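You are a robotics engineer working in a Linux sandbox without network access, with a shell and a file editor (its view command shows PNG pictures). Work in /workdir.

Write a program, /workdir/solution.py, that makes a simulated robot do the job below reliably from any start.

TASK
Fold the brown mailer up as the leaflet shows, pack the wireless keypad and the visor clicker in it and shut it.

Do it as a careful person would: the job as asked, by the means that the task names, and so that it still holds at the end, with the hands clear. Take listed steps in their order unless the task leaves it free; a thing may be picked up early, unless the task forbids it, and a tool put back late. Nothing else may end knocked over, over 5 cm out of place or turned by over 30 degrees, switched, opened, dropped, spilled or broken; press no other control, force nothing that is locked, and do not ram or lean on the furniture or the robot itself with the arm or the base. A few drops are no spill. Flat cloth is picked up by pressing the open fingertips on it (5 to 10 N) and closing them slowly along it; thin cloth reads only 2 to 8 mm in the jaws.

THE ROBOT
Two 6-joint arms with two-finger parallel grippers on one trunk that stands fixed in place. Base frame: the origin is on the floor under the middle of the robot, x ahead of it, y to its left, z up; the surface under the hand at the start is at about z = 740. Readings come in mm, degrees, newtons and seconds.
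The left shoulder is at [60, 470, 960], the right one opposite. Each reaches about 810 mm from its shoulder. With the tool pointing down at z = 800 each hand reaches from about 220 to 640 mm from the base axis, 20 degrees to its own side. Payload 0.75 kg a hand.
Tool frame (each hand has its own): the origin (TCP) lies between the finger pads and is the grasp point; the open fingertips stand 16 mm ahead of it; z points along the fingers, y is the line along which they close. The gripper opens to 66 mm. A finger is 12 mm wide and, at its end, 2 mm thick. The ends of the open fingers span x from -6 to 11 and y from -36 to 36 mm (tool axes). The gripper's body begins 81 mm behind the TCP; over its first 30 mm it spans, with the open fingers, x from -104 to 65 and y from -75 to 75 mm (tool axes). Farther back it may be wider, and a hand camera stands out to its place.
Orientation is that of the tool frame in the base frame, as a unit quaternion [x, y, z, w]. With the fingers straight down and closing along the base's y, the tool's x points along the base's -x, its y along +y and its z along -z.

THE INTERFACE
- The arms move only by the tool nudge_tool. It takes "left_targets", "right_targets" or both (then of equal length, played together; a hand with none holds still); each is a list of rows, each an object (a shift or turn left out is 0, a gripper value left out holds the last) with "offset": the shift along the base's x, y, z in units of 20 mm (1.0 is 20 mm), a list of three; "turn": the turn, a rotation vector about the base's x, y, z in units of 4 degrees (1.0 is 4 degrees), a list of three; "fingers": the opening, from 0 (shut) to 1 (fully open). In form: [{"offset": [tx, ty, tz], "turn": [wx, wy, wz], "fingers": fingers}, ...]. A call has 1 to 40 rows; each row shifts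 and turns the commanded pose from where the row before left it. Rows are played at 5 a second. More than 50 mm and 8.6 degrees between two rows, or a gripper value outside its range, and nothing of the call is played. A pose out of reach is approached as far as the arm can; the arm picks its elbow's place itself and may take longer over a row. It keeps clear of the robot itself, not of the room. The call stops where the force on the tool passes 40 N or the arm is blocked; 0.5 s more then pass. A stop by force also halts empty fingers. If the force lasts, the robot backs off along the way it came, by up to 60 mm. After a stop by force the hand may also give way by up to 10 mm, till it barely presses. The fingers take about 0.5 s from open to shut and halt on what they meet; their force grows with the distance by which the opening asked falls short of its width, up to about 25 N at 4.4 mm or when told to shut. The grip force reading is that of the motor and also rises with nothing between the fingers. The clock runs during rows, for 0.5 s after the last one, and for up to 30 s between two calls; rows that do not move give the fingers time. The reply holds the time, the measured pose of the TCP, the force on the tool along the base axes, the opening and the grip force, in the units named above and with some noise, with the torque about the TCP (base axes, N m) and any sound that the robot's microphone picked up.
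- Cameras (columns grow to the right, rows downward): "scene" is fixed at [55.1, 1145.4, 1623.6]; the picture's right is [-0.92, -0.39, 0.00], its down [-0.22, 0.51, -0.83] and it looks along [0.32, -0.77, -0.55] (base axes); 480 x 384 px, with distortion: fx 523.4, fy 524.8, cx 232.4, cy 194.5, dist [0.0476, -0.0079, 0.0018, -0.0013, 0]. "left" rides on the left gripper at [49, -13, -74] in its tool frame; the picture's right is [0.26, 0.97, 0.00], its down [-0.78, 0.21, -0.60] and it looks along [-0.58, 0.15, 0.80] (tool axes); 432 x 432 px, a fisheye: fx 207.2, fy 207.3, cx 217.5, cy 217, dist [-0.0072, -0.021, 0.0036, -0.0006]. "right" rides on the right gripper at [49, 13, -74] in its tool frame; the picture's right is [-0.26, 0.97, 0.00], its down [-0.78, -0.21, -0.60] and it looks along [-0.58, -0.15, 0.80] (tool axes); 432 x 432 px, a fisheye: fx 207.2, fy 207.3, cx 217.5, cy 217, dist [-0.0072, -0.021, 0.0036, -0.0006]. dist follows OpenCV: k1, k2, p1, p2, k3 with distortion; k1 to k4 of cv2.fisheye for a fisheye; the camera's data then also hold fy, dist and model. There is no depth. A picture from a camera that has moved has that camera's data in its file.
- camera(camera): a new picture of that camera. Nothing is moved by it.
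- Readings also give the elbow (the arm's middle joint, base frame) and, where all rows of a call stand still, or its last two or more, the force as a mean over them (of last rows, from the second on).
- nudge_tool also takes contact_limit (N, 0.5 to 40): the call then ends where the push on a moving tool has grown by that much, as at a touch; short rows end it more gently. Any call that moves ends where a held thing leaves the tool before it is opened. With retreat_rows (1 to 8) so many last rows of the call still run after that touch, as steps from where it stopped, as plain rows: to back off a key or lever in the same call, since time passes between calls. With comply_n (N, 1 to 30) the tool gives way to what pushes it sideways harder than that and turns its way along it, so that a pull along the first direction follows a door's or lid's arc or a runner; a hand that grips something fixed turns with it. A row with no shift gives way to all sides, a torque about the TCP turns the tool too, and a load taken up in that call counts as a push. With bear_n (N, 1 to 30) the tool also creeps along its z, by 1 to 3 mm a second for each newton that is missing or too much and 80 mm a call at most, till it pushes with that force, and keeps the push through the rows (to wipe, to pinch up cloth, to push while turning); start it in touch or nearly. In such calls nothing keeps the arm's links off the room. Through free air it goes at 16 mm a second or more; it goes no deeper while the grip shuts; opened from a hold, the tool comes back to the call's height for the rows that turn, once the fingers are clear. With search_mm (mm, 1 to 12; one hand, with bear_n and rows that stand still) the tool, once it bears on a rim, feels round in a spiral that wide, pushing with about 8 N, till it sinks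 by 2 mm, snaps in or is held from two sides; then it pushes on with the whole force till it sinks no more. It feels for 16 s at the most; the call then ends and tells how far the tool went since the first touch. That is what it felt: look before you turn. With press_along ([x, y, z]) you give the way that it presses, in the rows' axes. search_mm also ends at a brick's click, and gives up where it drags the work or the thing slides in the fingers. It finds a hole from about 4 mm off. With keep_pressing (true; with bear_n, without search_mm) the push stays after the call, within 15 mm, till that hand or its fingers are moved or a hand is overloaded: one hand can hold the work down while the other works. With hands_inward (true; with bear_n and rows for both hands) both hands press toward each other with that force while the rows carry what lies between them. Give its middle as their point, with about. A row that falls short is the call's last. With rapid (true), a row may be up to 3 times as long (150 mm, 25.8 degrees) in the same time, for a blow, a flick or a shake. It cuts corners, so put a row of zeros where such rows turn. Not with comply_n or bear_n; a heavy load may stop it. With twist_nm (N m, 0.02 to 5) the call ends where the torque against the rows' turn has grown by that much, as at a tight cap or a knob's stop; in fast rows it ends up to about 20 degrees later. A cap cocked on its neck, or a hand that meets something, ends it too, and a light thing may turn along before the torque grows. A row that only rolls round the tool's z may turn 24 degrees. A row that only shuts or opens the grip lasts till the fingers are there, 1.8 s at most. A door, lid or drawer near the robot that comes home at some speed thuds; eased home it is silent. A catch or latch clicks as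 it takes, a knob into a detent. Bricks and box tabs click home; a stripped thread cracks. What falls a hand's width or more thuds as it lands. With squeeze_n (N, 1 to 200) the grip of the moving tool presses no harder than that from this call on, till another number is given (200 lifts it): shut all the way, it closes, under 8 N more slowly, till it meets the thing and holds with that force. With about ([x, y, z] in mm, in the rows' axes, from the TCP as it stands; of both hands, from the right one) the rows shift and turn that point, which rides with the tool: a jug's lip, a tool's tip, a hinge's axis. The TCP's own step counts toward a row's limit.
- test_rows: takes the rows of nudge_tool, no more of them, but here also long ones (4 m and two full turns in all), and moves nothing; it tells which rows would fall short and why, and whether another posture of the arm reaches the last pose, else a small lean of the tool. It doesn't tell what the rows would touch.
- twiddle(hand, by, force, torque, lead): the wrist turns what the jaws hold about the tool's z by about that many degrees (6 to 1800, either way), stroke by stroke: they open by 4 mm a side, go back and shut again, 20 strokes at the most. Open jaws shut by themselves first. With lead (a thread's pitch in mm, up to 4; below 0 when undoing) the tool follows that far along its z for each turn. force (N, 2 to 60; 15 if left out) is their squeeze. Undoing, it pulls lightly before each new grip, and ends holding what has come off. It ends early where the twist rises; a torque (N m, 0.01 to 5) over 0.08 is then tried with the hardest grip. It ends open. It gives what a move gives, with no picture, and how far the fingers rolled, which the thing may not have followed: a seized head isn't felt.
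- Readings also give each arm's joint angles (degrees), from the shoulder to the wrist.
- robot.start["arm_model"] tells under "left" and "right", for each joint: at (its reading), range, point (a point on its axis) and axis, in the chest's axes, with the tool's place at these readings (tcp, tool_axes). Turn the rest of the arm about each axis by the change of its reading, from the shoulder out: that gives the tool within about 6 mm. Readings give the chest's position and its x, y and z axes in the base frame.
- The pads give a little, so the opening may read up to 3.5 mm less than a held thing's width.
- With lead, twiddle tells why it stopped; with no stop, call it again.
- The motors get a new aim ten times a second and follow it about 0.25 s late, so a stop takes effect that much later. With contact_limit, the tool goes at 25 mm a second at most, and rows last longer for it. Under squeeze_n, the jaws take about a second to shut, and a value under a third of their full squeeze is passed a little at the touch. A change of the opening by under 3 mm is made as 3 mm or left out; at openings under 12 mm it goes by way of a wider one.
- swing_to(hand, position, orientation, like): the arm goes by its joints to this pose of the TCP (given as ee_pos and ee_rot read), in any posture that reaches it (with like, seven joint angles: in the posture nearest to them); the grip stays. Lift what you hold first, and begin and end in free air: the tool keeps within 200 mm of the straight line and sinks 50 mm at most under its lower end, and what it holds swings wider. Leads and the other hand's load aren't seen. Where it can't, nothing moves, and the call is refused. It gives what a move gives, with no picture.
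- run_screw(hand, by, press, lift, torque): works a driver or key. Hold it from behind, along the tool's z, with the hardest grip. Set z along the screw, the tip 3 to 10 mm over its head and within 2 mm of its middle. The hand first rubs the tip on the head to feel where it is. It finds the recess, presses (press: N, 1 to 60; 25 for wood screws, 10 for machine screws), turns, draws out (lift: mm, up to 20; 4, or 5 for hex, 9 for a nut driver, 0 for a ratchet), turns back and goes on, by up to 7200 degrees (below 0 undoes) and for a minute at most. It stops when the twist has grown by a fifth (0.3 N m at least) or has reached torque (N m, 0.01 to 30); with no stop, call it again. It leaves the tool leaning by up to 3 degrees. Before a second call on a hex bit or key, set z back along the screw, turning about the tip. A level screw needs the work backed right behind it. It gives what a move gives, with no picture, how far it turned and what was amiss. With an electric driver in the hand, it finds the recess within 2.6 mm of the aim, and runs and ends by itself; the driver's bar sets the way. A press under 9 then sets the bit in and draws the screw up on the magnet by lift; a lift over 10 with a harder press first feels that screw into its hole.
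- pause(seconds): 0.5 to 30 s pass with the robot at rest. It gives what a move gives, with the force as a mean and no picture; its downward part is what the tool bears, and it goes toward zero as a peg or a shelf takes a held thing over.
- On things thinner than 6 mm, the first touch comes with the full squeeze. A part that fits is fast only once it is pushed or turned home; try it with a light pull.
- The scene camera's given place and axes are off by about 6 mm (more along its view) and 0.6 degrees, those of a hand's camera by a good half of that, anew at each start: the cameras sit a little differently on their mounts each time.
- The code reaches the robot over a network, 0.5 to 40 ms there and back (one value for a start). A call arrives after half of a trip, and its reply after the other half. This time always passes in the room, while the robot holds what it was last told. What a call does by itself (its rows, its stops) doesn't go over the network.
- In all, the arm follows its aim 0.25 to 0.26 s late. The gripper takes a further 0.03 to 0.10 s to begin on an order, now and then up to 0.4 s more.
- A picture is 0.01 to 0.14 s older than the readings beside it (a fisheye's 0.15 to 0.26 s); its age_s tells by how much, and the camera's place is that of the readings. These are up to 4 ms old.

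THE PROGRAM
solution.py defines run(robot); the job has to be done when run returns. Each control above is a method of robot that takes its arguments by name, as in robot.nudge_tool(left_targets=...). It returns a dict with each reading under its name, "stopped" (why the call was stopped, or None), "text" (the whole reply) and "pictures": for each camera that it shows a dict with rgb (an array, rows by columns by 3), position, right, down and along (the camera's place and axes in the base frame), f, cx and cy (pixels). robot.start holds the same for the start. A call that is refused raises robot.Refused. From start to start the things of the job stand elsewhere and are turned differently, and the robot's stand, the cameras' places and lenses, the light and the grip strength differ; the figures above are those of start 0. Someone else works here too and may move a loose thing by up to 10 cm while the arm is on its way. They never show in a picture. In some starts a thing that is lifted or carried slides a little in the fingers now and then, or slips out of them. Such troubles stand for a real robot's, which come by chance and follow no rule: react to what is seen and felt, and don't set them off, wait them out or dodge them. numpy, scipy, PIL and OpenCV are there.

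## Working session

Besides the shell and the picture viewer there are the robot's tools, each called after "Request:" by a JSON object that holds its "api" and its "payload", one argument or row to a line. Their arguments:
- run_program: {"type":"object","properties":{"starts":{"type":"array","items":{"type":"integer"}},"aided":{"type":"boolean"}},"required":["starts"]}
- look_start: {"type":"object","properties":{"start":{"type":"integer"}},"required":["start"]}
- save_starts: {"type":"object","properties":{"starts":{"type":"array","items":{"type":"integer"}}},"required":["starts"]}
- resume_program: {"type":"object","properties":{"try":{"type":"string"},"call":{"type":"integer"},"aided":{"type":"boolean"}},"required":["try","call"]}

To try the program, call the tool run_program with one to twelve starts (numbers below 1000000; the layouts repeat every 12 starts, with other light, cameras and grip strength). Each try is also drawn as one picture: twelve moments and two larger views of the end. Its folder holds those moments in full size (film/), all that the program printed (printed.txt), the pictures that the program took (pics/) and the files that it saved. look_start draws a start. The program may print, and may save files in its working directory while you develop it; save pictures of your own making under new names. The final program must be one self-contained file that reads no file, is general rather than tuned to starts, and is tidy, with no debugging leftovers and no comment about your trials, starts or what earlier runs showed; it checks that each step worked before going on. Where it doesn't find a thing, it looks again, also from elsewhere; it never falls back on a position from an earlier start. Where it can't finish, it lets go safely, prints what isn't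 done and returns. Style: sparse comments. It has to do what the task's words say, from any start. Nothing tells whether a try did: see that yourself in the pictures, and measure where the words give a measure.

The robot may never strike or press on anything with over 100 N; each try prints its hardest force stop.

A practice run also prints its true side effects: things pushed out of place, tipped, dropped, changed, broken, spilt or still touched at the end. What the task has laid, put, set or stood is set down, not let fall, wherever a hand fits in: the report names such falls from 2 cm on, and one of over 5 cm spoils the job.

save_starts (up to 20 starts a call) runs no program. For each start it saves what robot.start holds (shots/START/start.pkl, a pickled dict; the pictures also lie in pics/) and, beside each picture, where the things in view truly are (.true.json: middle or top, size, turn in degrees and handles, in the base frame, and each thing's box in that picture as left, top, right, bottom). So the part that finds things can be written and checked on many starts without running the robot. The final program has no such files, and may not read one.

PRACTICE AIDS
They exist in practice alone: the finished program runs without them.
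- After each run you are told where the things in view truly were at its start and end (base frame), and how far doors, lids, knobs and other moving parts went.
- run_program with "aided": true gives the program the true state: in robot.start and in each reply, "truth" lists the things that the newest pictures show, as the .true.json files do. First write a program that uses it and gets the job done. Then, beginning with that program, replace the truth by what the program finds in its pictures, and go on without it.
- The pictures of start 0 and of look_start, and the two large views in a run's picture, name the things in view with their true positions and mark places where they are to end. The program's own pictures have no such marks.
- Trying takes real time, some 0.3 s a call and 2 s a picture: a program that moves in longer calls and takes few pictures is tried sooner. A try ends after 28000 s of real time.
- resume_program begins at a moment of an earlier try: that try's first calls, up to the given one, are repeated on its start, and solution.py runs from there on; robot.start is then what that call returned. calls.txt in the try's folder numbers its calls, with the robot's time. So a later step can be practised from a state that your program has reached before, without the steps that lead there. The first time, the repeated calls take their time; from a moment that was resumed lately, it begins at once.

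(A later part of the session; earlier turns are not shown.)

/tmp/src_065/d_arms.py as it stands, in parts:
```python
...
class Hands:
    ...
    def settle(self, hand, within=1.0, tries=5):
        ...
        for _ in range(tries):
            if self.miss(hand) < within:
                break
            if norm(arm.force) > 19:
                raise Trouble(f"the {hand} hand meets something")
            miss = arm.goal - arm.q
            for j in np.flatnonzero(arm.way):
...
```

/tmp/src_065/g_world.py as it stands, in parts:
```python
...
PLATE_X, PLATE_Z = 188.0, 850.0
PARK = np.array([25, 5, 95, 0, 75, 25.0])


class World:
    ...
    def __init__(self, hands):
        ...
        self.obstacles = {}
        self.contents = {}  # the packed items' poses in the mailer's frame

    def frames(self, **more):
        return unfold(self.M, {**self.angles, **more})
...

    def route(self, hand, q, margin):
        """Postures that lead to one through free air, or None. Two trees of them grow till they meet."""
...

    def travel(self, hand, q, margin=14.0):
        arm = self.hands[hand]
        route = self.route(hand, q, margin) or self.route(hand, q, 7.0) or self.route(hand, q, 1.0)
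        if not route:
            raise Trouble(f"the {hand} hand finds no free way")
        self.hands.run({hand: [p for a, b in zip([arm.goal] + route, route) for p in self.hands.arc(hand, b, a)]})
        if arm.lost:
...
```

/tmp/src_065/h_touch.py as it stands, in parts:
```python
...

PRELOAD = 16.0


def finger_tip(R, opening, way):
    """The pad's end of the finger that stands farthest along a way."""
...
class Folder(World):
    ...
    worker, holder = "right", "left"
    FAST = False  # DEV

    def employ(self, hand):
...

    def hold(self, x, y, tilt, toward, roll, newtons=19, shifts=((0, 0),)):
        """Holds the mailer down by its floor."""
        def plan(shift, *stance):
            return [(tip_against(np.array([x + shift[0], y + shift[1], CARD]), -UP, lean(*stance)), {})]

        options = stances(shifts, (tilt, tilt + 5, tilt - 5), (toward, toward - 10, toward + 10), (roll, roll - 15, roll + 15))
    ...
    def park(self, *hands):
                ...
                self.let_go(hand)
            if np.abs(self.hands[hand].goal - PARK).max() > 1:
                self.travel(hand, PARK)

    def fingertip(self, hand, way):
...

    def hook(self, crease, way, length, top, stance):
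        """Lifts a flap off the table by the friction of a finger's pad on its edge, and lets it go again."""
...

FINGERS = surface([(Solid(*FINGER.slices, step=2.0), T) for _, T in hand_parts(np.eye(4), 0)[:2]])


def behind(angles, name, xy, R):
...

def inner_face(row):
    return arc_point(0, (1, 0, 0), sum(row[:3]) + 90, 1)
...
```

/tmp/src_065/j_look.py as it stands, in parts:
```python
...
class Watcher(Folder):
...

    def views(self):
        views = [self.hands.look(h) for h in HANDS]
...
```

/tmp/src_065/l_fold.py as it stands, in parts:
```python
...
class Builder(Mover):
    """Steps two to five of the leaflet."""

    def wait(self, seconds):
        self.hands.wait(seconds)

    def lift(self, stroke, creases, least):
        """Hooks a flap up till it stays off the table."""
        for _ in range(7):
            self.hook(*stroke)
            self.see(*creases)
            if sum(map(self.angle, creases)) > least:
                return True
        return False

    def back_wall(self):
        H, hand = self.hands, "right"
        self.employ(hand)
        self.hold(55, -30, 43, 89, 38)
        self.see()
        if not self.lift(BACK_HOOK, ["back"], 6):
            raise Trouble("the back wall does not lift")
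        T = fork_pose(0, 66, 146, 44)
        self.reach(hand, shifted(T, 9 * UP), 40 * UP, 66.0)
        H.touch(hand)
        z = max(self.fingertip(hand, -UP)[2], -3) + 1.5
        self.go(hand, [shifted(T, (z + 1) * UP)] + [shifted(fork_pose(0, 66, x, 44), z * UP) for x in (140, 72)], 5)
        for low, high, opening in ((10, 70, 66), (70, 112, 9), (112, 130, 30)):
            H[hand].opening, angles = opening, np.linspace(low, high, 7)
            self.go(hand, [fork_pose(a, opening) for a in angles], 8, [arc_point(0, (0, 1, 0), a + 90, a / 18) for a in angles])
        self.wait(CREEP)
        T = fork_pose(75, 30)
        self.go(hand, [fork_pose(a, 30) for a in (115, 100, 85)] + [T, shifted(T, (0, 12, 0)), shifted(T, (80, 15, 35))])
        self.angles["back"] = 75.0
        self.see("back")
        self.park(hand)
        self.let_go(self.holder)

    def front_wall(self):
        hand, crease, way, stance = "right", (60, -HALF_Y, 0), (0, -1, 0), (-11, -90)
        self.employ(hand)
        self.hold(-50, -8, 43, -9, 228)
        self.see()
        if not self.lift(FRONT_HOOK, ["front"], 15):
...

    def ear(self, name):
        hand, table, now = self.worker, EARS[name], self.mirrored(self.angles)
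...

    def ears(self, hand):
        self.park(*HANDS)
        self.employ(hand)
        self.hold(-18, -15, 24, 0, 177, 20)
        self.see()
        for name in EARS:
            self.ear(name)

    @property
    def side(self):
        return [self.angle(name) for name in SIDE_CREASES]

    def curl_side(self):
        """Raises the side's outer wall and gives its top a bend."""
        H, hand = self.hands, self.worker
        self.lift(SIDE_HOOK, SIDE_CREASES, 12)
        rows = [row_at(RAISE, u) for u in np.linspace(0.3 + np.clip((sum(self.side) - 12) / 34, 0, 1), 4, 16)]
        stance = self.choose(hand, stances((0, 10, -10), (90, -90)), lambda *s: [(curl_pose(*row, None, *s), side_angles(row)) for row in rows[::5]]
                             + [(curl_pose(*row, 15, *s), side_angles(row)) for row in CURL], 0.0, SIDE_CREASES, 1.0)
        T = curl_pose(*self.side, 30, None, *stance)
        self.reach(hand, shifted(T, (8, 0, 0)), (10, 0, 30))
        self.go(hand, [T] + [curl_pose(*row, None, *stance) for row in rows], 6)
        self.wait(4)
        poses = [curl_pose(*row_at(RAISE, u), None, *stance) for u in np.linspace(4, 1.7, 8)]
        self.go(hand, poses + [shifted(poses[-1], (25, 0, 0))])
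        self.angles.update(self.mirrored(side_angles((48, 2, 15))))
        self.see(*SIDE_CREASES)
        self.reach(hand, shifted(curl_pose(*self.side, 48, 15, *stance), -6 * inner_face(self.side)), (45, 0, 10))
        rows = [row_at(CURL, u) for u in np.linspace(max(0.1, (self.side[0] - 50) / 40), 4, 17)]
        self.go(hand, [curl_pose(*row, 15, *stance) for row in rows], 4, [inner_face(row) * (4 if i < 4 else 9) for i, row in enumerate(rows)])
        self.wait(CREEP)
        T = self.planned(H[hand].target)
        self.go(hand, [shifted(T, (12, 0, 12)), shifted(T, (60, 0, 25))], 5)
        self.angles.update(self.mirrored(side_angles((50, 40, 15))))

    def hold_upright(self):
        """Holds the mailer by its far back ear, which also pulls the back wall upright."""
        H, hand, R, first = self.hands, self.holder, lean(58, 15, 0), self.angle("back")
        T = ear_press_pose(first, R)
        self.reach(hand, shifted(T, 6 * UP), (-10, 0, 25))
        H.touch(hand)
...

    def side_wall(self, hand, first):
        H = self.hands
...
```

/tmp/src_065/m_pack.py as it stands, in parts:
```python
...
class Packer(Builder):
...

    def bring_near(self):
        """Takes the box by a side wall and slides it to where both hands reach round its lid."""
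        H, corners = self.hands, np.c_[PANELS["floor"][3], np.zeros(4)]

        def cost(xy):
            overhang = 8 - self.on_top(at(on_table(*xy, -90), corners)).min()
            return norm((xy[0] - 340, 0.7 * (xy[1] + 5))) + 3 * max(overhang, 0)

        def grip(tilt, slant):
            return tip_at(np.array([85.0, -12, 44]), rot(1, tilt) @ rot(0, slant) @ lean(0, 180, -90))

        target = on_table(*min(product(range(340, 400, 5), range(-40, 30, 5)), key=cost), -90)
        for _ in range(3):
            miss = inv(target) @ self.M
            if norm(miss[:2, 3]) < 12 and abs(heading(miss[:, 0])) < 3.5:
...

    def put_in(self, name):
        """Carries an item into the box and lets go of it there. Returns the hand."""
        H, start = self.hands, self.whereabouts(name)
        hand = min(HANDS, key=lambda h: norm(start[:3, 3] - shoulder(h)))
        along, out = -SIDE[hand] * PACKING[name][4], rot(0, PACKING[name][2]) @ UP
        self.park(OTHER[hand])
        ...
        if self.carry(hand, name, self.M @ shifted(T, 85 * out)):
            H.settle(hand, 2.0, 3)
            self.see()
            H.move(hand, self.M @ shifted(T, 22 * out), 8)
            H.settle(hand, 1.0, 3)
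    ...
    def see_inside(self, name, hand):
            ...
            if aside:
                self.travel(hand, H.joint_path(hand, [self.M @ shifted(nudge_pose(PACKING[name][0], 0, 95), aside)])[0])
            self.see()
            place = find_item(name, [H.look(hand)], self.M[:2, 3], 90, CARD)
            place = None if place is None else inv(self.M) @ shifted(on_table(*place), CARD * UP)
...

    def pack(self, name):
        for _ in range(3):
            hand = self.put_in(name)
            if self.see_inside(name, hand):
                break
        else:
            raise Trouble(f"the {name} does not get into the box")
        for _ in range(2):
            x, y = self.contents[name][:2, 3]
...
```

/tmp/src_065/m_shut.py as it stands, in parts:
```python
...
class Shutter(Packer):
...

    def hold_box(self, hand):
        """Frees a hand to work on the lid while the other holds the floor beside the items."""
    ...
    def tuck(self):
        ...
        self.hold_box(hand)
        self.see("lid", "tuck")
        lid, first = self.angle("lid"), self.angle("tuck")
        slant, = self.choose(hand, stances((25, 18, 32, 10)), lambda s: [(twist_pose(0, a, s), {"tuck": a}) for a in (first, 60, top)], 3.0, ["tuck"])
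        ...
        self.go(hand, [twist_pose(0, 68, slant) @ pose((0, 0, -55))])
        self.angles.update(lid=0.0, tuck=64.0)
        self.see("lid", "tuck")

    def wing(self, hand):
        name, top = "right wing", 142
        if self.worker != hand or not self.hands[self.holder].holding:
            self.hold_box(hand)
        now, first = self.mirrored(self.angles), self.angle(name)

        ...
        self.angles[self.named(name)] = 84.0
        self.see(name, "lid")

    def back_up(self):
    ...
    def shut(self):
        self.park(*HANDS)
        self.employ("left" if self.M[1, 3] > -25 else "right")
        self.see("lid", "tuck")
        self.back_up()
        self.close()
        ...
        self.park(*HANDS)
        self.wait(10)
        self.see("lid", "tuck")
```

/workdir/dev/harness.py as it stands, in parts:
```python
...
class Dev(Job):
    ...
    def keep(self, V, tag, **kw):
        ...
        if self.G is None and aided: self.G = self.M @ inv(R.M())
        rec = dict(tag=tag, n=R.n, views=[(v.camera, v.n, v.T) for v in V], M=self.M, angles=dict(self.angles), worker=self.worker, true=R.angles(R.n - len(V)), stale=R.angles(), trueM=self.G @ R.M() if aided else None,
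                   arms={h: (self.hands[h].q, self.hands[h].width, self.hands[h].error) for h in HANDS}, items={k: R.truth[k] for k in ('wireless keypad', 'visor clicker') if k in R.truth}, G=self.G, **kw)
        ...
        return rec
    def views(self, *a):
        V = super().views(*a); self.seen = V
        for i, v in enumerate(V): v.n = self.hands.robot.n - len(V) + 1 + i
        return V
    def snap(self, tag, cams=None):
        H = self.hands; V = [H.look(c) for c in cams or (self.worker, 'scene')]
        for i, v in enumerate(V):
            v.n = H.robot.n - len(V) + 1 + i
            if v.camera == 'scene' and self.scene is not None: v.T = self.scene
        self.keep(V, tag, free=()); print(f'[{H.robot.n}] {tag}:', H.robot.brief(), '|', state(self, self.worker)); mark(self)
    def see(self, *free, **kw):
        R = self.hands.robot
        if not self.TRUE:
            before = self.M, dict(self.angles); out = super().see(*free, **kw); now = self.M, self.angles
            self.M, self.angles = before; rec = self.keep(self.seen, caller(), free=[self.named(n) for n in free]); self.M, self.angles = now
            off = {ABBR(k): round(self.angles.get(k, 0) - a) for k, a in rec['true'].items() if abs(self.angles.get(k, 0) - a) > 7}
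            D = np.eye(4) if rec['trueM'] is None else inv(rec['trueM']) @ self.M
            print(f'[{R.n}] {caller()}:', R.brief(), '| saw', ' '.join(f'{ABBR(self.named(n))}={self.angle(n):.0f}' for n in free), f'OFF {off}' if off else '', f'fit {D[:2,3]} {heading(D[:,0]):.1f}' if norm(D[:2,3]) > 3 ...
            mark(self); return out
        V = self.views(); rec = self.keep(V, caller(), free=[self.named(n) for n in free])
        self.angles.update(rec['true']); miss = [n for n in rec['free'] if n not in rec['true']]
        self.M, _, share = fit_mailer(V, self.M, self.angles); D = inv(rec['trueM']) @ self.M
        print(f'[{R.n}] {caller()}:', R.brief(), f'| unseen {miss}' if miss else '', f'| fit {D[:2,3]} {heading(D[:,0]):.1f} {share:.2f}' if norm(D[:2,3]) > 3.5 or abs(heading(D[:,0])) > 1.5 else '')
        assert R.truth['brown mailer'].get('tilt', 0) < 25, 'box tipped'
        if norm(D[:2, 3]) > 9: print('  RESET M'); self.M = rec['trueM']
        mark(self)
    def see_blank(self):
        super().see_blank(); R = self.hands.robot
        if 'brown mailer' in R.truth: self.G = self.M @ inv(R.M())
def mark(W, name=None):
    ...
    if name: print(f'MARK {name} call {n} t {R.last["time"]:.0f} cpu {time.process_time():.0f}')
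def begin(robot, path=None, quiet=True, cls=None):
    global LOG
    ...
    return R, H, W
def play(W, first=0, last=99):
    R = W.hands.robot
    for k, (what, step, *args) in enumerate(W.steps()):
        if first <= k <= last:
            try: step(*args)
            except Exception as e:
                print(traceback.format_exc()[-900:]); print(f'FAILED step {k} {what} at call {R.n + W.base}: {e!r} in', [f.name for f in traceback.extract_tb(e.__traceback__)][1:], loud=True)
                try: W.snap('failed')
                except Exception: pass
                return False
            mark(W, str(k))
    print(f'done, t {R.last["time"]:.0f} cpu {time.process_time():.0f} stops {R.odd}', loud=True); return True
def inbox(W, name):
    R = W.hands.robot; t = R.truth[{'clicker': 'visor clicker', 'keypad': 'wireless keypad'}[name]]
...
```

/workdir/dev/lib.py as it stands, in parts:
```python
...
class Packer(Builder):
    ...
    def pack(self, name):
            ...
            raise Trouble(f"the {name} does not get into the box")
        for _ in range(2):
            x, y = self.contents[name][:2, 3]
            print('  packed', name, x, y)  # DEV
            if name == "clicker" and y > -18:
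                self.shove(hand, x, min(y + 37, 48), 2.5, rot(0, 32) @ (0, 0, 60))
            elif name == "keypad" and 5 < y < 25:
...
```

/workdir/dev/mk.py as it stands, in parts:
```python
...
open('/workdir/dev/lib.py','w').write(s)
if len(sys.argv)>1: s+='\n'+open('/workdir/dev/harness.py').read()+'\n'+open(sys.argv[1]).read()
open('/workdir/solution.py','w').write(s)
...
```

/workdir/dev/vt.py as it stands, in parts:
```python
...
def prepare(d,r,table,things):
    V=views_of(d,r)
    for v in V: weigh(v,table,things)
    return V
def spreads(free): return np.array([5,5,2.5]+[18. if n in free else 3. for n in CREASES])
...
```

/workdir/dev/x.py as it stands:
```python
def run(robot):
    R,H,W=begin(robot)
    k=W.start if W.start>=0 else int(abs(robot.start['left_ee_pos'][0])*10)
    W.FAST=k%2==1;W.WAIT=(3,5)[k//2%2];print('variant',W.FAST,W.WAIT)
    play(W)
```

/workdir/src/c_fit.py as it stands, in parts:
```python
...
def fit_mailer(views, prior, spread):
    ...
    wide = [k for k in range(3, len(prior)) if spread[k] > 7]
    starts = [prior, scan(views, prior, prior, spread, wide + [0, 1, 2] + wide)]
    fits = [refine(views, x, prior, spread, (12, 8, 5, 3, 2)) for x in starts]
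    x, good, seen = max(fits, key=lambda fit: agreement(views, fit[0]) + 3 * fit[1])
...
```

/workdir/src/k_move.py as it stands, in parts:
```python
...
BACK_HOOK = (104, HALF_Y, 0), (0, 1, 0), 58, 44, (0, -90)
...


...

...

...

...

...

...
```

```bash
cd /workdir && cp -r src /tmp/src_ctx10 && python3 - <<'E'
import re
def edit(f,*pairs):
    s=open('src/'+f).read()
    for a,b in pairs:
        assert s.count(a)==1,(f,a,s.count(a))
        s=s.replace(a,b)
    open('src/'+f,'w').write(s)
def cut(f,start,end,new):
    s=open('src/'+f).read();i=s.index(start);j=s.index(end,i) if end else len(s)
    open('src/'+f,'w').write(s[:i]+new+s[j:])
open('dev/ed.py','w').write('''
def edit(f,*pairs):
    s=open('/workdir/src/'+f).read()
    for a,b in pairs:
        assert s.count(a)==1,(f,a,s.count(a))
        s=s.replace(a,b)
    open('/workdir/src/'+f,'w').write(s)
def cut(f,start,end,new):
    s=open('/workdir/src/'+f).read();i=s.index(start);j=s.index(end,i) if end else len(s)
    open('/workdir/src/'+f,'w').write(s[:i]+new+s[j:])
''')
edit('c_fit.py',('''    starts = [prior, scan(views, prior, prior, spread, wide + [0, 1, 2] + wide)]
''','''    starts = [prior, scan(views, prior, prior, spread, [0, 1, 2] * 2 * bool(spread[0] > 7) + wide + [0, 1, 2] + wide)]
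'''))
edit('d_arms.py',('''            if self.miss(hand) < within:
                break
            if norm(arm.force) > 19:
                raise Trouble(f"the {hand} hand meets something")
''','''            if norm(arm.force) > 25:
                raise Trouble(f"the {hand} hand meets something")
            if self.miss(hand) < within or norm(arm.force) > 19:
                break
'''))
edit('g_world.py',('''    def travel(self, hand, q, margin=14.0):
        arm = self.hands[hand]
''','''    def travel(self, hand, q, margin=14.0, still=0):
        arm = self.hands[hand]
        arm.lag += 0.25 * (LAG - arm.lag)
'''),('self.hands.arc(hand, b, a)]})','self.hands.arc(hand, b, a)]}, still)'),
('''        self.contents = {}  # the packed items' poses in the mailer's frame
''','''        self.contents = {}  # the packed items' poses in the mailer's frame
        self.spot = None  # where the mailer belongs, once it has been brought there
'''),
('''PARK = np.array([25, 5, 95, 0, 75, 25.0])
''','''PARK = np.array([25, 5, 95, 0, 75, 25.0])
LOOKOUTS = np.array([(235, -40, 225), (85, -88, 245)], float)  # the right hand's, in the mailer's frame
'''),
('''    def route(self''','''    def lookout(self, hand, k=0):
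        """A posture from which a hand's camera sees the whole mailer."""
        arm, room, card = self.hands[hand], self.room(hand), card_points(self.frames())
        for shift in ((0, 0, 0), (0, -30, 10), (35, 0, 10), (30, -40, 30), (-40, -40, 30)) * (self.spot is not None):
            eye, middle = at(self.M, np.array([LOOKOUTS[k] + shift, (70, -33, 0)]) * (SIDE[hand], 1, 1))
            q = arm.solve(pose(eye, aim(middle - eye, (0, 1, 0))), 4)
            if q is not None and min(room(arm_parts(arm, q, 66)), gap_to(arm_parts(arm, q, 66), card)) > 22:
                return q
        return PARK

    def route(self'''))
edit('h_touch.py',('''PRELOAD = 16.0


''',''),('''    FAST = False  # DEV
''',''),
('''            if np.abs(self.hands[hand].goal - PARK).max() > 1:
                self.travel(hand, PARK)
''','''            self.look_from(hand, self.lookout(hand))

    def look_from(self, hand, q):
        arm = self.hands[hand]
        if np.abs(arm.goal - q).max() > 4 or arm.lost:
            self.travel(hand, q, still=1)
        if arm.opening < 66 and not arm.load:
            self.hands.grip(hand, 66.0)
'''),
('''    def hold(self, x, y, tilt, toward, roll, newtons=19, shifts=((0, 0),)):
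        """Holds the mailer down by its floor."""
        def plan(shift, *stance):
            return [(tip_against(np.array([x + shift[0], y + shift[1], CARD]), -UP, lean(*stance)), {})]
''','''    def hold(self, x, y, tilt, toward, roll, newtons=19, shifts=((0, 0),), later=()):
        """Holds the mailer down by its floor, clear of where its flaps are now and will be later."""
        def plan(shift, *stance):
            return [(tip_against(np.array([x + shift[0], y + shift[1], CARD]), -UP, lean(*stance)), angles) for angles in ({}, *later)]
'''))
cut('h_touch.py','    def hook(self','\n\nFINGERS =','''    def hook(self, crease, way, length, top, stance, preload):
        """Lifts a flap off the table by the friction of a finger's pad on its edge, and lets it go again."""
        H, hand, way = self.hands, self.worker, np.asarray(way, float)
        self.reach(hand, hook_pose(crease, way, stance, 0, length + 4, 7), 35 * UP, 66.0)
        down = 6 * UP * H.touch(hand, most=14)
        z = max(self.fingertip(hand, way)[2], -4)
        toward = (self.fingertip(self.holder, way) - self.fingertip(hand, way)) * (1, 1, 0)
        skew = toward / abs(toward @ way) + way  # a push straight at the holding hand does not turn the mailer
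        self.go(hand, [hook_pose(crease, way, stance, 0, r, z) for r in (length + 1, length - 2)], 2,
                [-down - 3 * way, -down + 15 * (skew - way)], brace=0.4)
        r = np.clip((self.fingertip(hand, way) - crease) @ way, length - 6, length + 2)
        angles = np.r_[np.degrees(np.array([0, 1.5, 3]) / length), np.linspace(350 / length, top, 8)]
        loads = [np.interp(a, (0, 8, 25, 60), (14, preload, preload, 0.45 * preload)) for a in angles]
        self.go(hand, [hook_pose(crease, way, stance, a, r, z) for a in angles], 6,
                [arc_point(0, way, a, -f) + f * cos(a) * skew + arc_point(0, way, a + 90, a / 18) for a, f in zip(angles, loads)], brace=0.5)
        p = self.fingertip(hand, way) - crease; print(f'  hook z {z:.1f} in {r - length:.1f} up {np.hypot(p @ way, p[2] - z) - length:.1f}', down[2])  # DEV
        T = hook_pose(crease, way, stance, 30, length + 26, z, 10)
        self.go(hand, [hook_pose(crease, way, stance, top, length + 7, z), T, shifted(T, 45 * UP)], brace=1.0)
''')
cut('j_look.py','    def views(self):',None,'''    def views(self, closely=False):
        """Pictures from where the hands are and from the scene camera; closely, first from above the front."""
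        H, views = self.hands, []
        if closely:
            self.look_from(self.worker, self.lookout(self.worker, 1))
            views.append(H.look(self.worker))
            self.park(self.worker)
        views += [H.look(h) for h in HANDS]
        if self.scene is not None:
            views.append(H.look("scene"))
            views[-1].T = self.scene
        things = list(self.obstacles.values()) + [(BLOCKS[name], self.M @ place) for name, place in self.contents.items()]
        for view in views:
            weigh(view, self.table, things)
        return views

    @property
    def state(self):
        return np.array([*self.M[:2, 3], heading(self.M[:, 0])] + [self.angles.get(name, 0.0) for name in CREASES])

    def see_blank(self):
        """Finds the flat blank anew, and the scene camera's place by it."""
        self.scene, flat = None, np.zeros(len(CREASES))
        views, spread = self.views(), np.r_[10, 10, 5, flat + 0.1]
        fits = [fit_mailer(views, self.state, spread)]
        if fits[0][1] < 0.6:
            fits += [fit_mailer(views, np.r_[guess_blank(view)[1], flat], spread) for view in views]
        x, share = max(fits, key=lambda fit: fit[1])
        if share < 0.4:
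            raise Trouble("the flat mailer is not to be seen")
        self.M = on_table(*x[:3])
        scene = self.hands.look("scene")
        count, share = locate_camera(scene, self.frames(), 12)
        self.scene = scene.T if count > 120 and share > 0.55 else None
        print('blank', self.M[:2, 3], round(heading(self.M[:, 0]), 1), 'scene', count, round(share, 2))  # DEV

    def see(self, *free, closely=False, doubt=18.0, parked=True):
        """Measures the mailer's place and its creases; the free ones may be far from where they are expected."""
        self.park(*[h for h in HANDS if parked and not self.hands[h].push.any()])
        free = [self.named(name) for name in free]
        views, creases = self.views(closely), np.array([doubt if name in free else 3.0 for name in CREASES])
        x, share = fit_mailer(views, self.state, np.r_[5, 5, 2.5, creases])
        if share < 0.5:
            for spread in (np.r_[5, 5, 2.5, 2 * creases + 6], np.r_[18, 18, 8, creases], np.r_[45, 45, 16, creases]):
                x, share = max((x, share), fit_mailer(views, self.state, spread), key=lambda fit: fit[1])
        self.share = share  # DEV
        if share < 0.3:
            raise Trouble("the mailer is not to be seen")
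        self.M, self.angles = on_table(*x[:3]), dict(zip(CREASES, x[3:]))

    def astray(self, target, mm=12.0, degrees=3.5):
        miss = inv(target) @ self.M
        return norm(miss[:2, 3]) > mm or abs(heading(miss[:, 0])) > degrees
''')
edit('k_move.py',('''BACK_HOOK = (104, HALF_Y, 0), (0, 1, 0), 58, 44, (0, -90)
FRONT_HOOK = (-22, -HALF_Y, 0), (0, -1, 0), 61, 58, (0, -90)
SIDE_HOOK = (153, 0, 0), (1, 0, 0), 62, 50, (0, 90)
''','''
# A point of the crease, the flap's way and length, the angle that it is lifted to, the hand's stance and its push.
BACK_HOOK = (99, HALF_Y, 0), (0, 1, 0), 58, 40, (0, -90), 14
FRONT_HOOK = (-22, -HALF_Y, 0), (0, -1, 0), 61, 58, (0, -90), 14
SIDE_HOOK = (HALF_X, 0, 0), (1, 0, 0), 126.5, 48, (0, 90), 8
'''),('for crease, way, length, _, stance in (','for crease, way, length, _, stance, _ in ('),
('crease, way, length, top, stance = BACK_HOOK','crease, way, length, top, stance, _ = BACK_HOOK'),
('''            fork = self.on_top(at(M, (150, 100, 0)))
''','''            fork = self.on_top(at(M, [(150, 100, 0), (190, 180, 0)])).min()
'''),
('''            room, offers[h] = self.room(h, []), []
''','''            room, offers[h] = self.room(h, []), []
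            cards = [P[P[:, 2] > TABLE + 9] for P in (card_points(unfold(M, self.angles)) for M in places)]
'''),
('''                if min(self.on_top(at(M, point)) for M in places) > 15 and all(H[h].solve(T, 5) is not None for T in poses):
                    parts = [arm_parts(H[h], H[h].solve(T), 0) for T in poses]
                    if min(map(room, parts)) > 8 and abs(R[2, 1]) < 0.5:
''','''                flat = abs(cast(self.frames(), at(self.M, point + 300 * UP), -UP[None])[0][0] - 300) < 4
                if flat and min(self.on_top(at(M, point)) for M in places) > 15 and all(H[h].solve(T, 5) is not None for T in poses):
                    parts = [arm_parts(H[h], H[h].solve(T), 0) for T in poses]
                    if min(*map(room, parts), *map(gap_to, parts, cards)) > 8 and abs(R[2, 1]) < 0.5:
'''),
('''        steps = [between(A, B, t) for A, B in zip(path, path[1:]) for t in (0.5, 1)]
''','''        steps = path[1:] if self.astray(path[-1], 50, 15) else path[4::4]
'''),
('''        print('  slid', ''','''        for _ in range(2):
            misses = {h: (tips[h][-1] - at(H[h].T, TIP)) * (1, 1, 0) for h in HANDS}
            pushes = {h: H[h].push * (1, 1, 0) + 0.7 * (H[h].stiffness() @ misses[h]) * (1, 1, 0) for h in HANDS}
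            H.run({h: [H[h].goal] for h in HANDS}, 2, {h: [f * min(1, 12 / norm(f)) - 15 * UP] for h, f in pushes.items()})
        print('  slid', '''),
('''            miss = inv(target) @ self.M
            there = max(norm(miss[:2, 3]) / 7, abs(heading(miss[:, 0])) / 2) < max(1, tries / 2.5)
''','''            there = not self.astray(target, *np.multiply((7, 2), max(1, tries / 2.5)))
'''),
('''                if there:
                    return
''','''                if there:
                    self.spot = target
                    return self.see()
'''))
cut('k_move.py','    def set_aside(self','    def bare_grips','''    def set_aside(self, name, busy):
        hand = nearer_hand(self.whereabouts(name))
        self.pick(name, hand, stances((0, 180), (0, 12, -12, 24, -24), (0, 8, -8)))
        self.put_down(hand, busy)
        self.park(hand)

    def put_down(self, hand, busy=np.zeros((0, 3))):
        """Sets the item in a hand on a free part of the table."""
        H, (name, shape) = self.hands, self.held
        block, others, start = BLOCKS[name], surface(list(self.obstacles.values())), H[hand].target[:2, 3]
        busy, spots = np.vstack([busy, card_points(self.frames())]), []
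        busy[:, 2] = TABLE + 5
        for x, y, yaw in product(range(230, 680, 12), range(-500, 600, 12), range(0, 180, 30)):
            place = on_table(x, y, yaw)
            far = norm(place[:2, 3] - shoulder(hand)[:2])
            if far < 600 and self.on_top(place[:3, 3]) > 30:
                gap = min(block.gap(place, busy[norm(busy - place[:3, 3], axis=1) < 95]), block.gap(place, others) - 10)
                if gap > 11:
                    overhang = max(-self.on_top(at(place, block.points)).min(), -20)
                    spots.append((norm(place[:2, 3] - start) - 9 * gap + 5 * overhang + 4 * max(far - 550, 0), (x, y, yaw)))
        shapes = [(flip, shape[1], 0, *shape[3:]) for flip in (0, 180)]
        spot, shape = next(((spot, shape) for _, spot in sorted(spots) for shape in self.bare_grips(name, on_table(*spot), hand, shapes)),
                           (None, shape))
        T = H[hand].target if spot is None else on_table(*spot) @ grip_pose(name, *shape)
        print('aside', name, spot, shape)  # DEV
        if spot is None or self.carry(hand, name, shifted(T, 30 * UP)):
            H.move(hand, shifted(T, 5 * UP), 6)
            H.touch(hand)
            self.release(hand, 66.0)
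            H.move(hand, shifted(T, 50 * UP))
            self.note(name, spot)

''')
edit('k_move.py',('''                return shape
            H.move(hand, T, 6)''','''                self.held = name, shape
                return shape
            H.move(hand, T, 6)'''),
('''    """Making room to work."""
''','''    """Making room to work."""

    held = None  # the item that was last picked up, and the shape of the grip
'''),
('''def grip_pose(''','''def nearer_hand(place):
    return min(HANDS, key=lambda hand: norm(place[:3, 3] - shoulder(hand)))


def grip_pose('''),
('''        del self.obstacles[name]
        things = np.vstack([surface(list(self.obstacles.values())), card_points(self.frames())])
''','''        del self.obstacles[name]
        things = np.vstack([surface(list(self.obstacles.values())), card_points(self.frames())])
        now = block.gap(place, things)
'''),('things) > 12 for t in (0.3, 0.6, 1))','things) > min(now, 12) - 1 for t in (0.3, 0.6, 1))'))
E
sed -n 1,5p src/l_fold.py
```

```text
# ------------------------------------------------------ folding the walls

# An ear's angle, and the tilt, heading and roll of the finger that pushes it.
```

```bash
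cd /workdir && python3 - <<'E'
exec(open('dev/ed.py').read())
cut('l_fold.py','    def wait(self','    def ear(self','''    def wait(self, seconds):
        self.hands.wait(seconds)

    def begin(self, hand, *creases):
        """Notes which creases a hand is about to bend, and brings the mailer back if it has drifted."""
        self.employ(hand)
        self.bending = [self.named(name) for name in creases]
        for _ in range(2):
            if self.astray(self.spot):
                self.park(*HANDS)
                try:
                    self.move_to(self.spot)
                except Trouble as trouble:
                    print("The mailer stays where it is:", trouble)
                    break
        self.employ(hand)

    def move_to(self, target):
        """Slides the mailer, by a finished side wall if it has one."""
        H = self.hands
        if not self.locked:
            self.slide([between(self.M, target, t) for t in np.linspace(0, 1, 17)])
            return self.see()

        def grip(tilt, slant):
            return tip_at(np.array([85.0, -12, 44]), rot(1, tilt) @ rot(0, slant) @ lean(0, 180, -90))

        hand = min(self.locked, key=lambda h: SIDE[h] * self.M[1, 3])
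        self.employ(hand)
        T = grip(*self.choose(hand, stances((0,), (12, 20, 28)), lambda *s: [(grip(*s), {})], 40.0))
        self.reach(hand, shifted(T, 30 * UP), 15 * UP, 40.0)
        self.go(hand, [T])
        if 6 < H.grip(hand, 0.0) < 16:
            H.joint_path(hand, [target @ inv(self.M) @ self.placed(T)])
            self.M = target
            self.go(hand, [shifted(T, 2 * UP), T])
            H.settle(hand, 1.5, 2)
        H.grip(hand, 40.0)
        self.go(hand, [shifted(T, 55 * UP)])
        self.see()

    def lift(self, stroke, creases, high, tries=3):
        """Hooks a flap up till it stays off the table. Returns whether it does."""
        for _ in range(tries):
            self.hook(*stroke)
            self.see(*creases)
            if high():
                return True
            if self.astray(self.spot, 14, 4.5):
                raise Trouble("the mailer has slipped")
        return False

    def back_wall(self):
        H, hand, creases = self.hands, "right", ("back", "right back ear")
        self.begin(hand, *creases)
        if self.angle("back") < 64:
            self.hold(55, -30, 43, 89, 38)
            self.see()
            if self.angle("back") < 5.5 and not self.lift(BACK_HOOK, creases, lambda: self.angle("back") > 5.5):
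                raise Trouble("the back wall does not lift")
            first = max(self.angle("back") - 20, 0)
            T, z = fork_pose(first, 66, 146, 44), 0.0
            self.reach(hand, shifted(T, 0 if first else 9 * UP), (25, 0, 0) if first else 40 * UP, 66.0)
            if not first:
                H.touch(hand)
                z = max(self.fingertip(hand, -UP)[2], -3) + 1.5
            self.go(hand, [shifted(T, (z + 1) * UP)] + [shifted(fork_pose(first, 66, x, 44), z * UP) for x in (140, 72)], 5)
            for low, high, opening in ((first + 10, 70, 66), (70, 112, 9), (112, 130, 30)):
                H[hand].opening, angles = opening, np.linspace(low, high, 7)
                self.go(hand, [fork_pose(a, opening) for a in angles], 8, [arc_point(0, (0, 1, 0), a + 90, a / 18) for a in angles])
            self.wait(CREEP)
            T = fork_pose(75, 30)
            self.go(hand, [fork_pose(a, 30) for a in (115, 100, 85)] + [T, shifted(T, (0, 12, 0)), shifted(T, (80, 15, 35))])
            self.angles["back"] = 73.0
            self.see(*creases)
            self.let_go(self.holder)
        if self.angle("back") < 64:
            raise Trouble("the back wall does not stay up")

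    def front_wall(self):
        hand, crease, way, stance = "right", (60, -HALF_Y, 0), (0, -1, 0), (-11, -90)
        creases = "front", "left front ear", "right front ear"
        self.begin(hand, *creases)
        if self.angle("front") < 14:
            self.hold(-50, -8, 43, -9, 228)
            self.see()
            if not self.lift(FRONT_HOOK, ["front"], lambda: self.angle("front") > 14):
                raise Trouble("the front wall does not lift")
            self.let_go(self.holder)

        def opening(angle):
            return float(np.interp(angle, (100, 130), (66, 30)))

        def shove(angle):
            return shove_pose(crease, way, stance, angle, WALL, min(16, angle / 2.5), 14, opening(angle))

        if self.angle("front") < 78:
            self.begin(hand, *creases)
            self.hold(-15, 33, 30, 37, 140)
            self.see("front")
            forth, back = np.linspace(self.angle("front"), 160, 22), np.arange(160, 69, -10)
            self.reach(hand, shifted(shove(forth[0]), (0, -9, 0)), 30 * UP, 66.0)
            self.go(hand, [shove(a) for a in forth], 8, [arc_point(0, way, a + 90, min(a / 20, 6)) for a in forth], [opening(a) for a in forth])
            self.wait(CREEP)
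            self.go(hand, [shove(a) for a in back] + [hook_pose(crease, way, stance, 75, 85, pitch=15)], 8, None, [opening(a) for a in back] + [66])
            self.angles.update(zip(creases, (95.0, -40.0, -40.0)))
            self.park(*HANDS)
            self.see(*creases, "back")
        if self.angle("front") < 78:
            raise Trouble("the front wall does not stay up")

''')
cut('l_fold.py','    def ears(self','    def hold_upright','''    def ears(self, hand):
        self.park(*HANDS)
        self.begin(hand, *EARS, "back", "front")
        for name in EARS:
            if self.angle(name) < 62:
                self.hold_middle()
                self.ear(name)
            if self.angle(name) < 62:
                raise Trouble(f"the {self.named(name)} does not stay in")

    def hold_middle(self):
        if not self.hands[self.holder].holding:
            self.hold(*((-23, -9, 11, 53, 143) if self.locked else (-18, -15, 24, 0, 177)), 20)
            self.see()

    @property
    def side(self):
        return [self.angle(name) for name in SIDE_CREASES]

    def raise_side(self):
        """Lifts the side's flap and bends it up at its foot."""
        hand = self.worker
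        if edge_height(self.side) < 14 and not self.lift(SIDE_HOOK, SIDE_CREASES, lambda: edge_height(self.side) > 14):
            raise Trouble(f"the {hand} side wall does not lift")
        first = np.interp(edge_height(self.side), [edge_height(row) for row in RAISE[:3]], (0, 1, 2))
        rows = [row_at(RAISE, u) for u in np.linspace(first + 0.2, 4, 16)]
        stance = self.choose(hand, stances((0, 10, -10), (90, -90)), lambda *s: [(curl_pose(*row, None, *s), side_angles(row)) for row in rows[::5]],
                             0.0, SIDE_CREASES, 1.0)
        T = curl_pose(*self.side, 30, None, *stance)
        self.reach(hand, shifted(T, (9, 0, -2)), (12, 0, 30))
        self.go(hand, [T] + [curl_pose(*row, None, *stance) for row in rows], 6)
        self.wait(4)
        poses = [curl_pose(*row_at(RAISE, u), None, *stance) for u in np.linspace(4, 1.7, 8)]
        self.go(hand, poses + [shifted(poses[-1], (25, 0, 0))])
        self.angles.update(self.mirrored(side_angles((48, 4, 15))))
        self.see(*SIDE_CREASES, closely=True)

    def curl_side(self):
        """Bends the narrow top of the side wall, which would else stay straight."""
        H, hand = self.hands, self.worker
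        stance = self.choose(hand, stances((0, 10, -10), (90, -90)), lambda *s: [(curl_pose(*row, 15, *s), side_angles(row)) for row in CURL],
                             0.0, SIDE_CREASES, 1.0)
        self.reach(hand, shifted(curl_pose(*self.side, 48, 15, *stance), -6 * inner_face(self.side)), (45, 0, 10))
        rows = [row_at(CURL, u) for u in np.linspace(np.clip((self.side[0] - 50) / 40, 0.1, 1), 4, 17)]
        self.go(hand, [curl_pose(*row, 15, *stance) for row in rows], 4, [inner_face(row) * (4 if i < 4 else 9) for i, row in enumerate(rows)])
        self.wait(CREEP)
        T = self.planned(H[hand].target)
        self.go(hand, [shifted(T, (12, 0, 12)), shifted(T, (60, 0, 25))], 5)
        self.angles.update(self.mirrored(side_angles((50, 34, 12))))
        self.curled += (hand,)
        self.park(*HANDS)
        self.see(*SIDE_CREASES, "back", "front", closely=True)

''')
cut('l_fold.py','    def side_wall(self',None,'''    def pinch_side(self):
        """Takes a side wall that is rolled in already between the fingers."""
        T = tip_at(np.array([HALF_X - 4, -8, 30]), rot(0, 12) @ lean(0, 180, -90))
        self.reach(self.worker, shifted(T, (-8, 0, 45)), 15 * UP, 66.0)
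        self.go(self.worker, [shifted(T, (-8, 0, 0))])
        self.go(self.worker, [T], 2, None, [20.0])
        self.hands.grip(self.worker, 0.0)

    def side_wall(self, hand):
        H = self.hands
        if self.locked:
            self.park(*HANDS)
        self.begin(hand, *SIDE_CREASES, "back")
        if hand not in self.locked:
            for tries in range(3):
                if self.side[0] < 33:
                    self.hold_middle()
                    self.raise_side()
            if self.side[0] < 33:
                raise Trouble(f"the {hand} side wall does not stay up")
            if hand not in self.curled:
                self.hold_middle()
                self.curl_side()
            if self.locked:
                self.bear(self.holder, tip_at(np.array([-76.0, 0, 66]), lean(45, 0, -90)), 12, (-10, 0, 15))
            else:
                self.hold_upright()
            clicks = H.clicks
            self.roll_side() if sum(self.side) < 225 else self.pinch_side()
            self.seat_side(clicks)
            self.angles.update(self.mirrored(side_angles((90, 82, 98) if H.clicks > clicks else (75, 70, 60))))
            self.see(*SIDE_CREASES, closely=H.clicks == clicks)
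            if H.clicks == clicks or self.side[0] < 78:
                raise Trouble(f"the {hand} side wall does not lock")
            self.locked += (hand,)
        self.bear(hand, tip_at(np.array([76.0, 0, 67]), lean(45, 180, 90)), 15, (10, 0, 15))
        H.press(hand, 27)
        self.wait(1)
        self.angles.update(self.mirrored({**side_angles((90, 93, 87)), **dict.fromkeys(EARS, 90.0)}))
        self.park(*HANDS)
        self.see("back", "front")
''')
edit('l_fold.py',('''    """Steps two to five of the leaflet."""
''','''    """Steps two to five of the leaflet."""

    bending, curled, locked = (), (), ()
'''))
edit('h_touch.py',('''def inner_face(row):''','''def edge_height(row):
    return np.dot((60.8, 7, 58.7), sin(np.cumsum(row[:3])))


def inner_face(row):'''))
cut('m_pack.py','    def bring_near(self','    def put_in','''    def bring_near(self):
        """Slides the box to where both hands reach round its lid."""
        corners = np.c_[PANELS["floor"][3], np.zeros(4)]

        def cost(xy):
            overhang = 8 - self.on_top(at(on_table(*xy, -90), corners)).min()
            return norm((xy[0] - 340, 0.7 * (xy[1] + 5))) + 3 * max(overhang, 0)

        self.spot, self.bending = on_table(*min(product(range(340, 400, 5), range(-40, 30, 5)), key=cost), -90), ()
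        for _ in range(3):
            if self.astray(self.spot, 10, 3):
                self.move_to(self.spot)

''')
edit('m_pack.py',('''        H, start = self.hands, self.whereabouts(name)
        hand = min(HANDS, key=lambda h: norm(start[:3, 3] - shoulder(h)))
''','''        H, hand = self.hands, nearer_hand(self.whereabouts(name))
'''),('''            H.settle(hand, 2.0, 3)
            self.see()
''','''            H.settle(hand, 2.0, 3)
            self.see(parked=False)
'''),('''95), aside)])[0])
            self.see()
''','''95), aside)])[0])
            self.see(parked=False)
'''),
('''    def pack(self, name):
        for _ in range(3):
            hand = self.put_in(name)
            if self.see_inside(name, hand):
                break
        else:
            raise Trouble(f"the {name} does not get into the box")
''','''    def pack(self, name):
        hand = "left" if name == "clicker" else "right"
        self.begin(hand)
        if name in self.obstacles or not self.see_inside(name, hand):
            if not self.see_inside(name, self.put_in(name)):
                raise Trouble(f"the {name} is not in the box")
'''))
cut('m_shut.py','    def hold_box(self','        self.see("lid", "tuck")\n        lid, first','''    def hold_box(self, hand, *creases):
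        """Frees a hand to work on the lid while the other holds the floor beside the items."""
        self.begin(hand, "lid", *creases)
        if not self.hands[self.holder].holding:
            self.park(*HANDS)
            place = {"right": (35, -19, 30, 14, 193), "left": (-32, -16, 4, 90, 180)}[hand]
            self.hold(*place, 16, [(SIDE[hand] * x, y) for x, y in ((0, 0), (6, -3), (-5, 6), (13, -8))], [{"tuck": 116}] * ("tuck" in creases))
            self.see("lid", *creases)

    def tuck(self):
        H, hand, top = self.hands, "right", 116
        if self.angle("tuck") > 52:
            return
        self.hold_box(hand, "tuck")
''')
edit('m_shut.py',('''        self.see("lid", "tuck")
        lid, first''','''        lid, first'''),
('''        self.angles.update(lid=0.0, tuck=64.0)
        self.see("lid", "tuck")
''','''        self.angles.update(lid=0.0, tuck=64.0)
        self.see("lid", "tuck")
        if self.angle("tuck") <= 52:
            raise Trouble("the tuck does not stay bent")
'''),
('''        if self.worker != hand or not self.hands[self.holder].holding:
            self.hold_box(hand)
''','''        if self.angles[hand + " wing"] > 74:
            return
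        self.hold_box(hand, name)
'''),
('''        self.see(name, "lid")
''','''        self.see(name, "lid", closely=True)
        if self.angle(name) <= 74:
            raise Trouble(f"the {hand} wing does not stay bent")
'''),
('''        self.employ("left" if self.M[1, 3] > -25 else "right")
        self.see("lid", "tuck")
''','''        self.begin("left" if self.spot[1, 3] > -25 else "right", "lid", "tuck")
        self.see("lid", "tuck")
'''),
('''        self.wait(10)
        self.see("lid", "tuck")
''','''        self.wait(10)
        self.see("lid", "tuck", closely=True)
        if self.angle("lid") < 86:
            raise Trouble("the lid does not stay shut")
'''))
open('src/z_run.py','w').write('''

# ----------------------------------------------------------- the whole job

class Job(Shutter):
    """The steps in their order, each tried again if it fails."""

    def steps(self):
        return [("find the things", self.survey),
                ("bring the mailer within reach", self.make_room),
                ("raise the back wall", self.back_wall),
                ("raise the front wall", self.front_wall),
                ("turn the left ears in", self.ears, "left"),
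                ("turn the right ears in", self.ears, "right"),
                ("roll the right side wall in", self.side_wall, "right"),
                ("roll the left side wall in", self.side_wall, "left"),
                ("bring the box near", self.bring_near),
                ("pack the clicker", self.pack, "clicker"),
                ("pack the keypad", self.pack, "keypad"),
                ("fold the left wing", self.wing, "left"),
                ("fold the tuck", self.tuck),
                ("fold the right wing", self.wing, "right"),
                ("shut the lid", self.shut)]

    def back_off(self, hand):
        """Lets go of the card and draws a hand back the roomiest way."""
        H, arm = self.hands, self.hands[hand]
        H.press(hand, 0)
        pinching = not arm.load and arm.opening < arm.width - 1
        H.grip(hand, min(arm.width + 25, 66) if pinching else arm.opening, squeeze_n=200)
        room, card, T = self.room(hand), card_points(self.frames()), arm.target

        def gap(way):
            path = [arm.solve(shifted(T, far * way)) for far in (12, 25, 50)]
            return -np.inf if any(q is None for q in path) else sum(min(room(p), gap_to(p, card)) for p in (arm_parts(arm, q) for q in path))

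        ways = [unit(a * UP - b * T[:3, 2] + c * SIDE[hand] * self.M[:3, 0]) for a, b, c in ((0, 1, 0), (1, 1, 0), (1, 0, 0), (1, 1, 1), (0.3, 0, 1))]
        H.move(hand, shifted(T, 50 * max(ways, key=gap)), 8)

    def recover(self):
        """Frees the hands, whatever they were doing, and looks at the mailer anew."""
        H = self.hands
        if self.table is None:
            return
        for hand in sorted(HANDS, key=lambda h: h != self.worker):
            if H[hand].target[2, 3] < TABLE + 200 or gap_to(arm_parts(H[hand], H[hand].goal), card_points(self.frames())) < 15:
                self.back_off(hand)
        creases = [self.named(name) for name in self.bending]
        if self.spot is not None:
            try:
                self.see(*creases, doubt=35.0, parked=False)
            except Trouble as trouble:
                print("Looking again:", trouble)
        for hand in HANDS:
            if H[hand].load:
                self.put_down(hand)
        self.park(*HANDS)
        if self.spot is not None:
            self.see(*creases, closely=True, doubt=35.0)

    def attempt(self, what, step, *args):
        """Returns whether a step could be done."""
        for tries in range(6):
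            try:
                if tries:
                    self.recover()
                step(*args)
                return True
            except (Trouble, self.hands.robot.Refused) as trouble:
                print(f"Trying to {what}: {trouble}")
                self.failed(trouble)  # DEV
        return False

    def work(self):
        steps = self.steps()
        while steps and self.attempt(*steps[0]):
            del steps[0]
        if steps:
            self.attempt("let go", self.recover)
            print("Not done:", "; ".join(what for what, *_ in steps))
        else:
            print("The keypad and the clicker are packed and the mailer is shut.")


def run(robot):
    Job(Hands(robot)).work()
''')
s=open('dev/harness.py').read()
a=s.index('    def views(self, *a):');b=s.index('    def snap')
s=s[:a]+'''    def views(self, *a):
        V = super().views(*a); self.seen = V
        return V
    def failed(self, e):
        print('   ^ at', self.hands.robot.n, [f.name for f in traceback.extract_tb(e.__traceback__)][1:])
        self.fails = getattr(self, 'fails', 0) + 1; assert self.fails < 14, 'too many failures'
        self.snap('failed', ('left', 'right', 'scene'))
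'''+s[b:]
s=s.replace('''        for i, v in enumerate(V):
            v.n = H.robot.n - len(V) + 1 + i
''','''        for v in V:
''')
a=s.index('    def see(self');b=s.index('    def see_blank')
s=s[:a]+'''    def see(self, *free, **kw):
        R = self.hands.robot; before = self.M, dict(self.angles); err = None
        try: super().see(*free, **kw)
        except Trouble as e:
            if 'to be seen' not in str(e): raise
            err = e
        now = self.M, self.angles; self.M, self.angles = before
        rec = self.keep(self.seen, caller(), free=[self.named(n) for n in free], kw=kw, got=now, share=self.share, contents=dict(self.contents), obstacles={k: v[1] for k, v in self.obstacles.items()}); self.M, self.angles = now
        off = {k: a for k, a in rec['true'].items() if abs(self.angles.get(k, 0) - a) > (13 if k.split()[-1] in ('top', 'inner', 'ear') else 5)}
        D = np.eye(4) if rec['trueM'] is None else inv(rec['trueM']) @ self.M
        print(f'[{R.n}] {caller()}:', R.brief(), '| saw', ' '.join(f'{ABBR(self.named(n))}={self.angle(n):.0f}' for n in free), f'{self.share:.2f}',
              'OFF ' + ' '.join(f'{ABBR(k)}={self.angles.get(k, 0):.0f}/{a:.0f}' for k, a in off.items()) if off else '', f'FIT {D[:2,3]} {heading(D[:,0]):.1f}' if norm(D[:2,3]) > 3.5 or abs(heading(D[:,0])) > 1.7 else '')
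        if rec['trueM'] is not None:
            assert R.truth['brown mailer'].get('tilt', 0) < 40, 'box tipped'
            bad = {k: a for k, a in off.items() if abs(self.angles.get(k, 0) - a) > 22}
            if self.TRUE and (bad or err or norm(D[:2, 3]) > 9): print('  CORRECTED'); self.angles.update(rec['true']); self.M = rec['trueM']; err = None
        mark(self)
        if err: raise err
'''+s[b:]
s=s.replace("true=R.angles(R.n - len(V))","true=R.angles(V[0].n - 1)")
s=s.replace('''def begin(robot''','''_look = Hands.look
def look(self, camera):
    v = _look(self, camera); v.n = self.robot.n; return v
Hands.look = look
def begin(robot''')
a=s.index('def play(');b=s.index('def inbox')
s=s[:a]+'''def play(W, first=0, last=99):
    R = W.hands.robot
    for k, step in enumerate(W.steps()):
        if first <= k <= last:
            try: ok = W.attempt(*step)
            except Exception as e:
                print(traceback.format_exc()[-900:]); print(f'CRASH {e!r} in', [f.name for f in traceback.extract_tb(e.__traceback__)][1:], loud=True); ok = False
            if not ok: print(f'FAILED step {k} {step[0]} at call {R.n + W.base} t {R.last["time"]:.0f}', loud=True); return False
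            mark(W, str(k))
    print(f'done, t {R.last["time"]:.0f} cpu {time.process_time():.0f} stops {R.odd} retries {getattr(W, "fails", 0)}', loud=True); return True
'''+s[b:]
open('dev/harness.py','w').write(s)
open('dev/x.py','w').write('''def run(robot):
    R,H,W=begin(robot)
    play(W)
''')
E
python3 dev/mk.py dev/x.py && grep -n "fit_mailer\|silhouette\|PRELOAD" src/*.py
```

```text
src/c_fit.py:129:def fit_mailer(views, prior, spread):
src/j_look.py:109:        fits = [fit_mailer(views, self.state, spread)]
src/j_look.py:111:            fits += [fit_mailer(views, np.r_[guess_blank(view)[1], flat], spread) for view in views]
src/j_look.py:126:        x, share = fit_mailer(views, self.state, np.r_[5, 5, 2.5, creases])
src/j_look.py:129:                x, share = max((x, share), fit_mailer(views, self.state, spread), key=lambda fit: fit[1])
```

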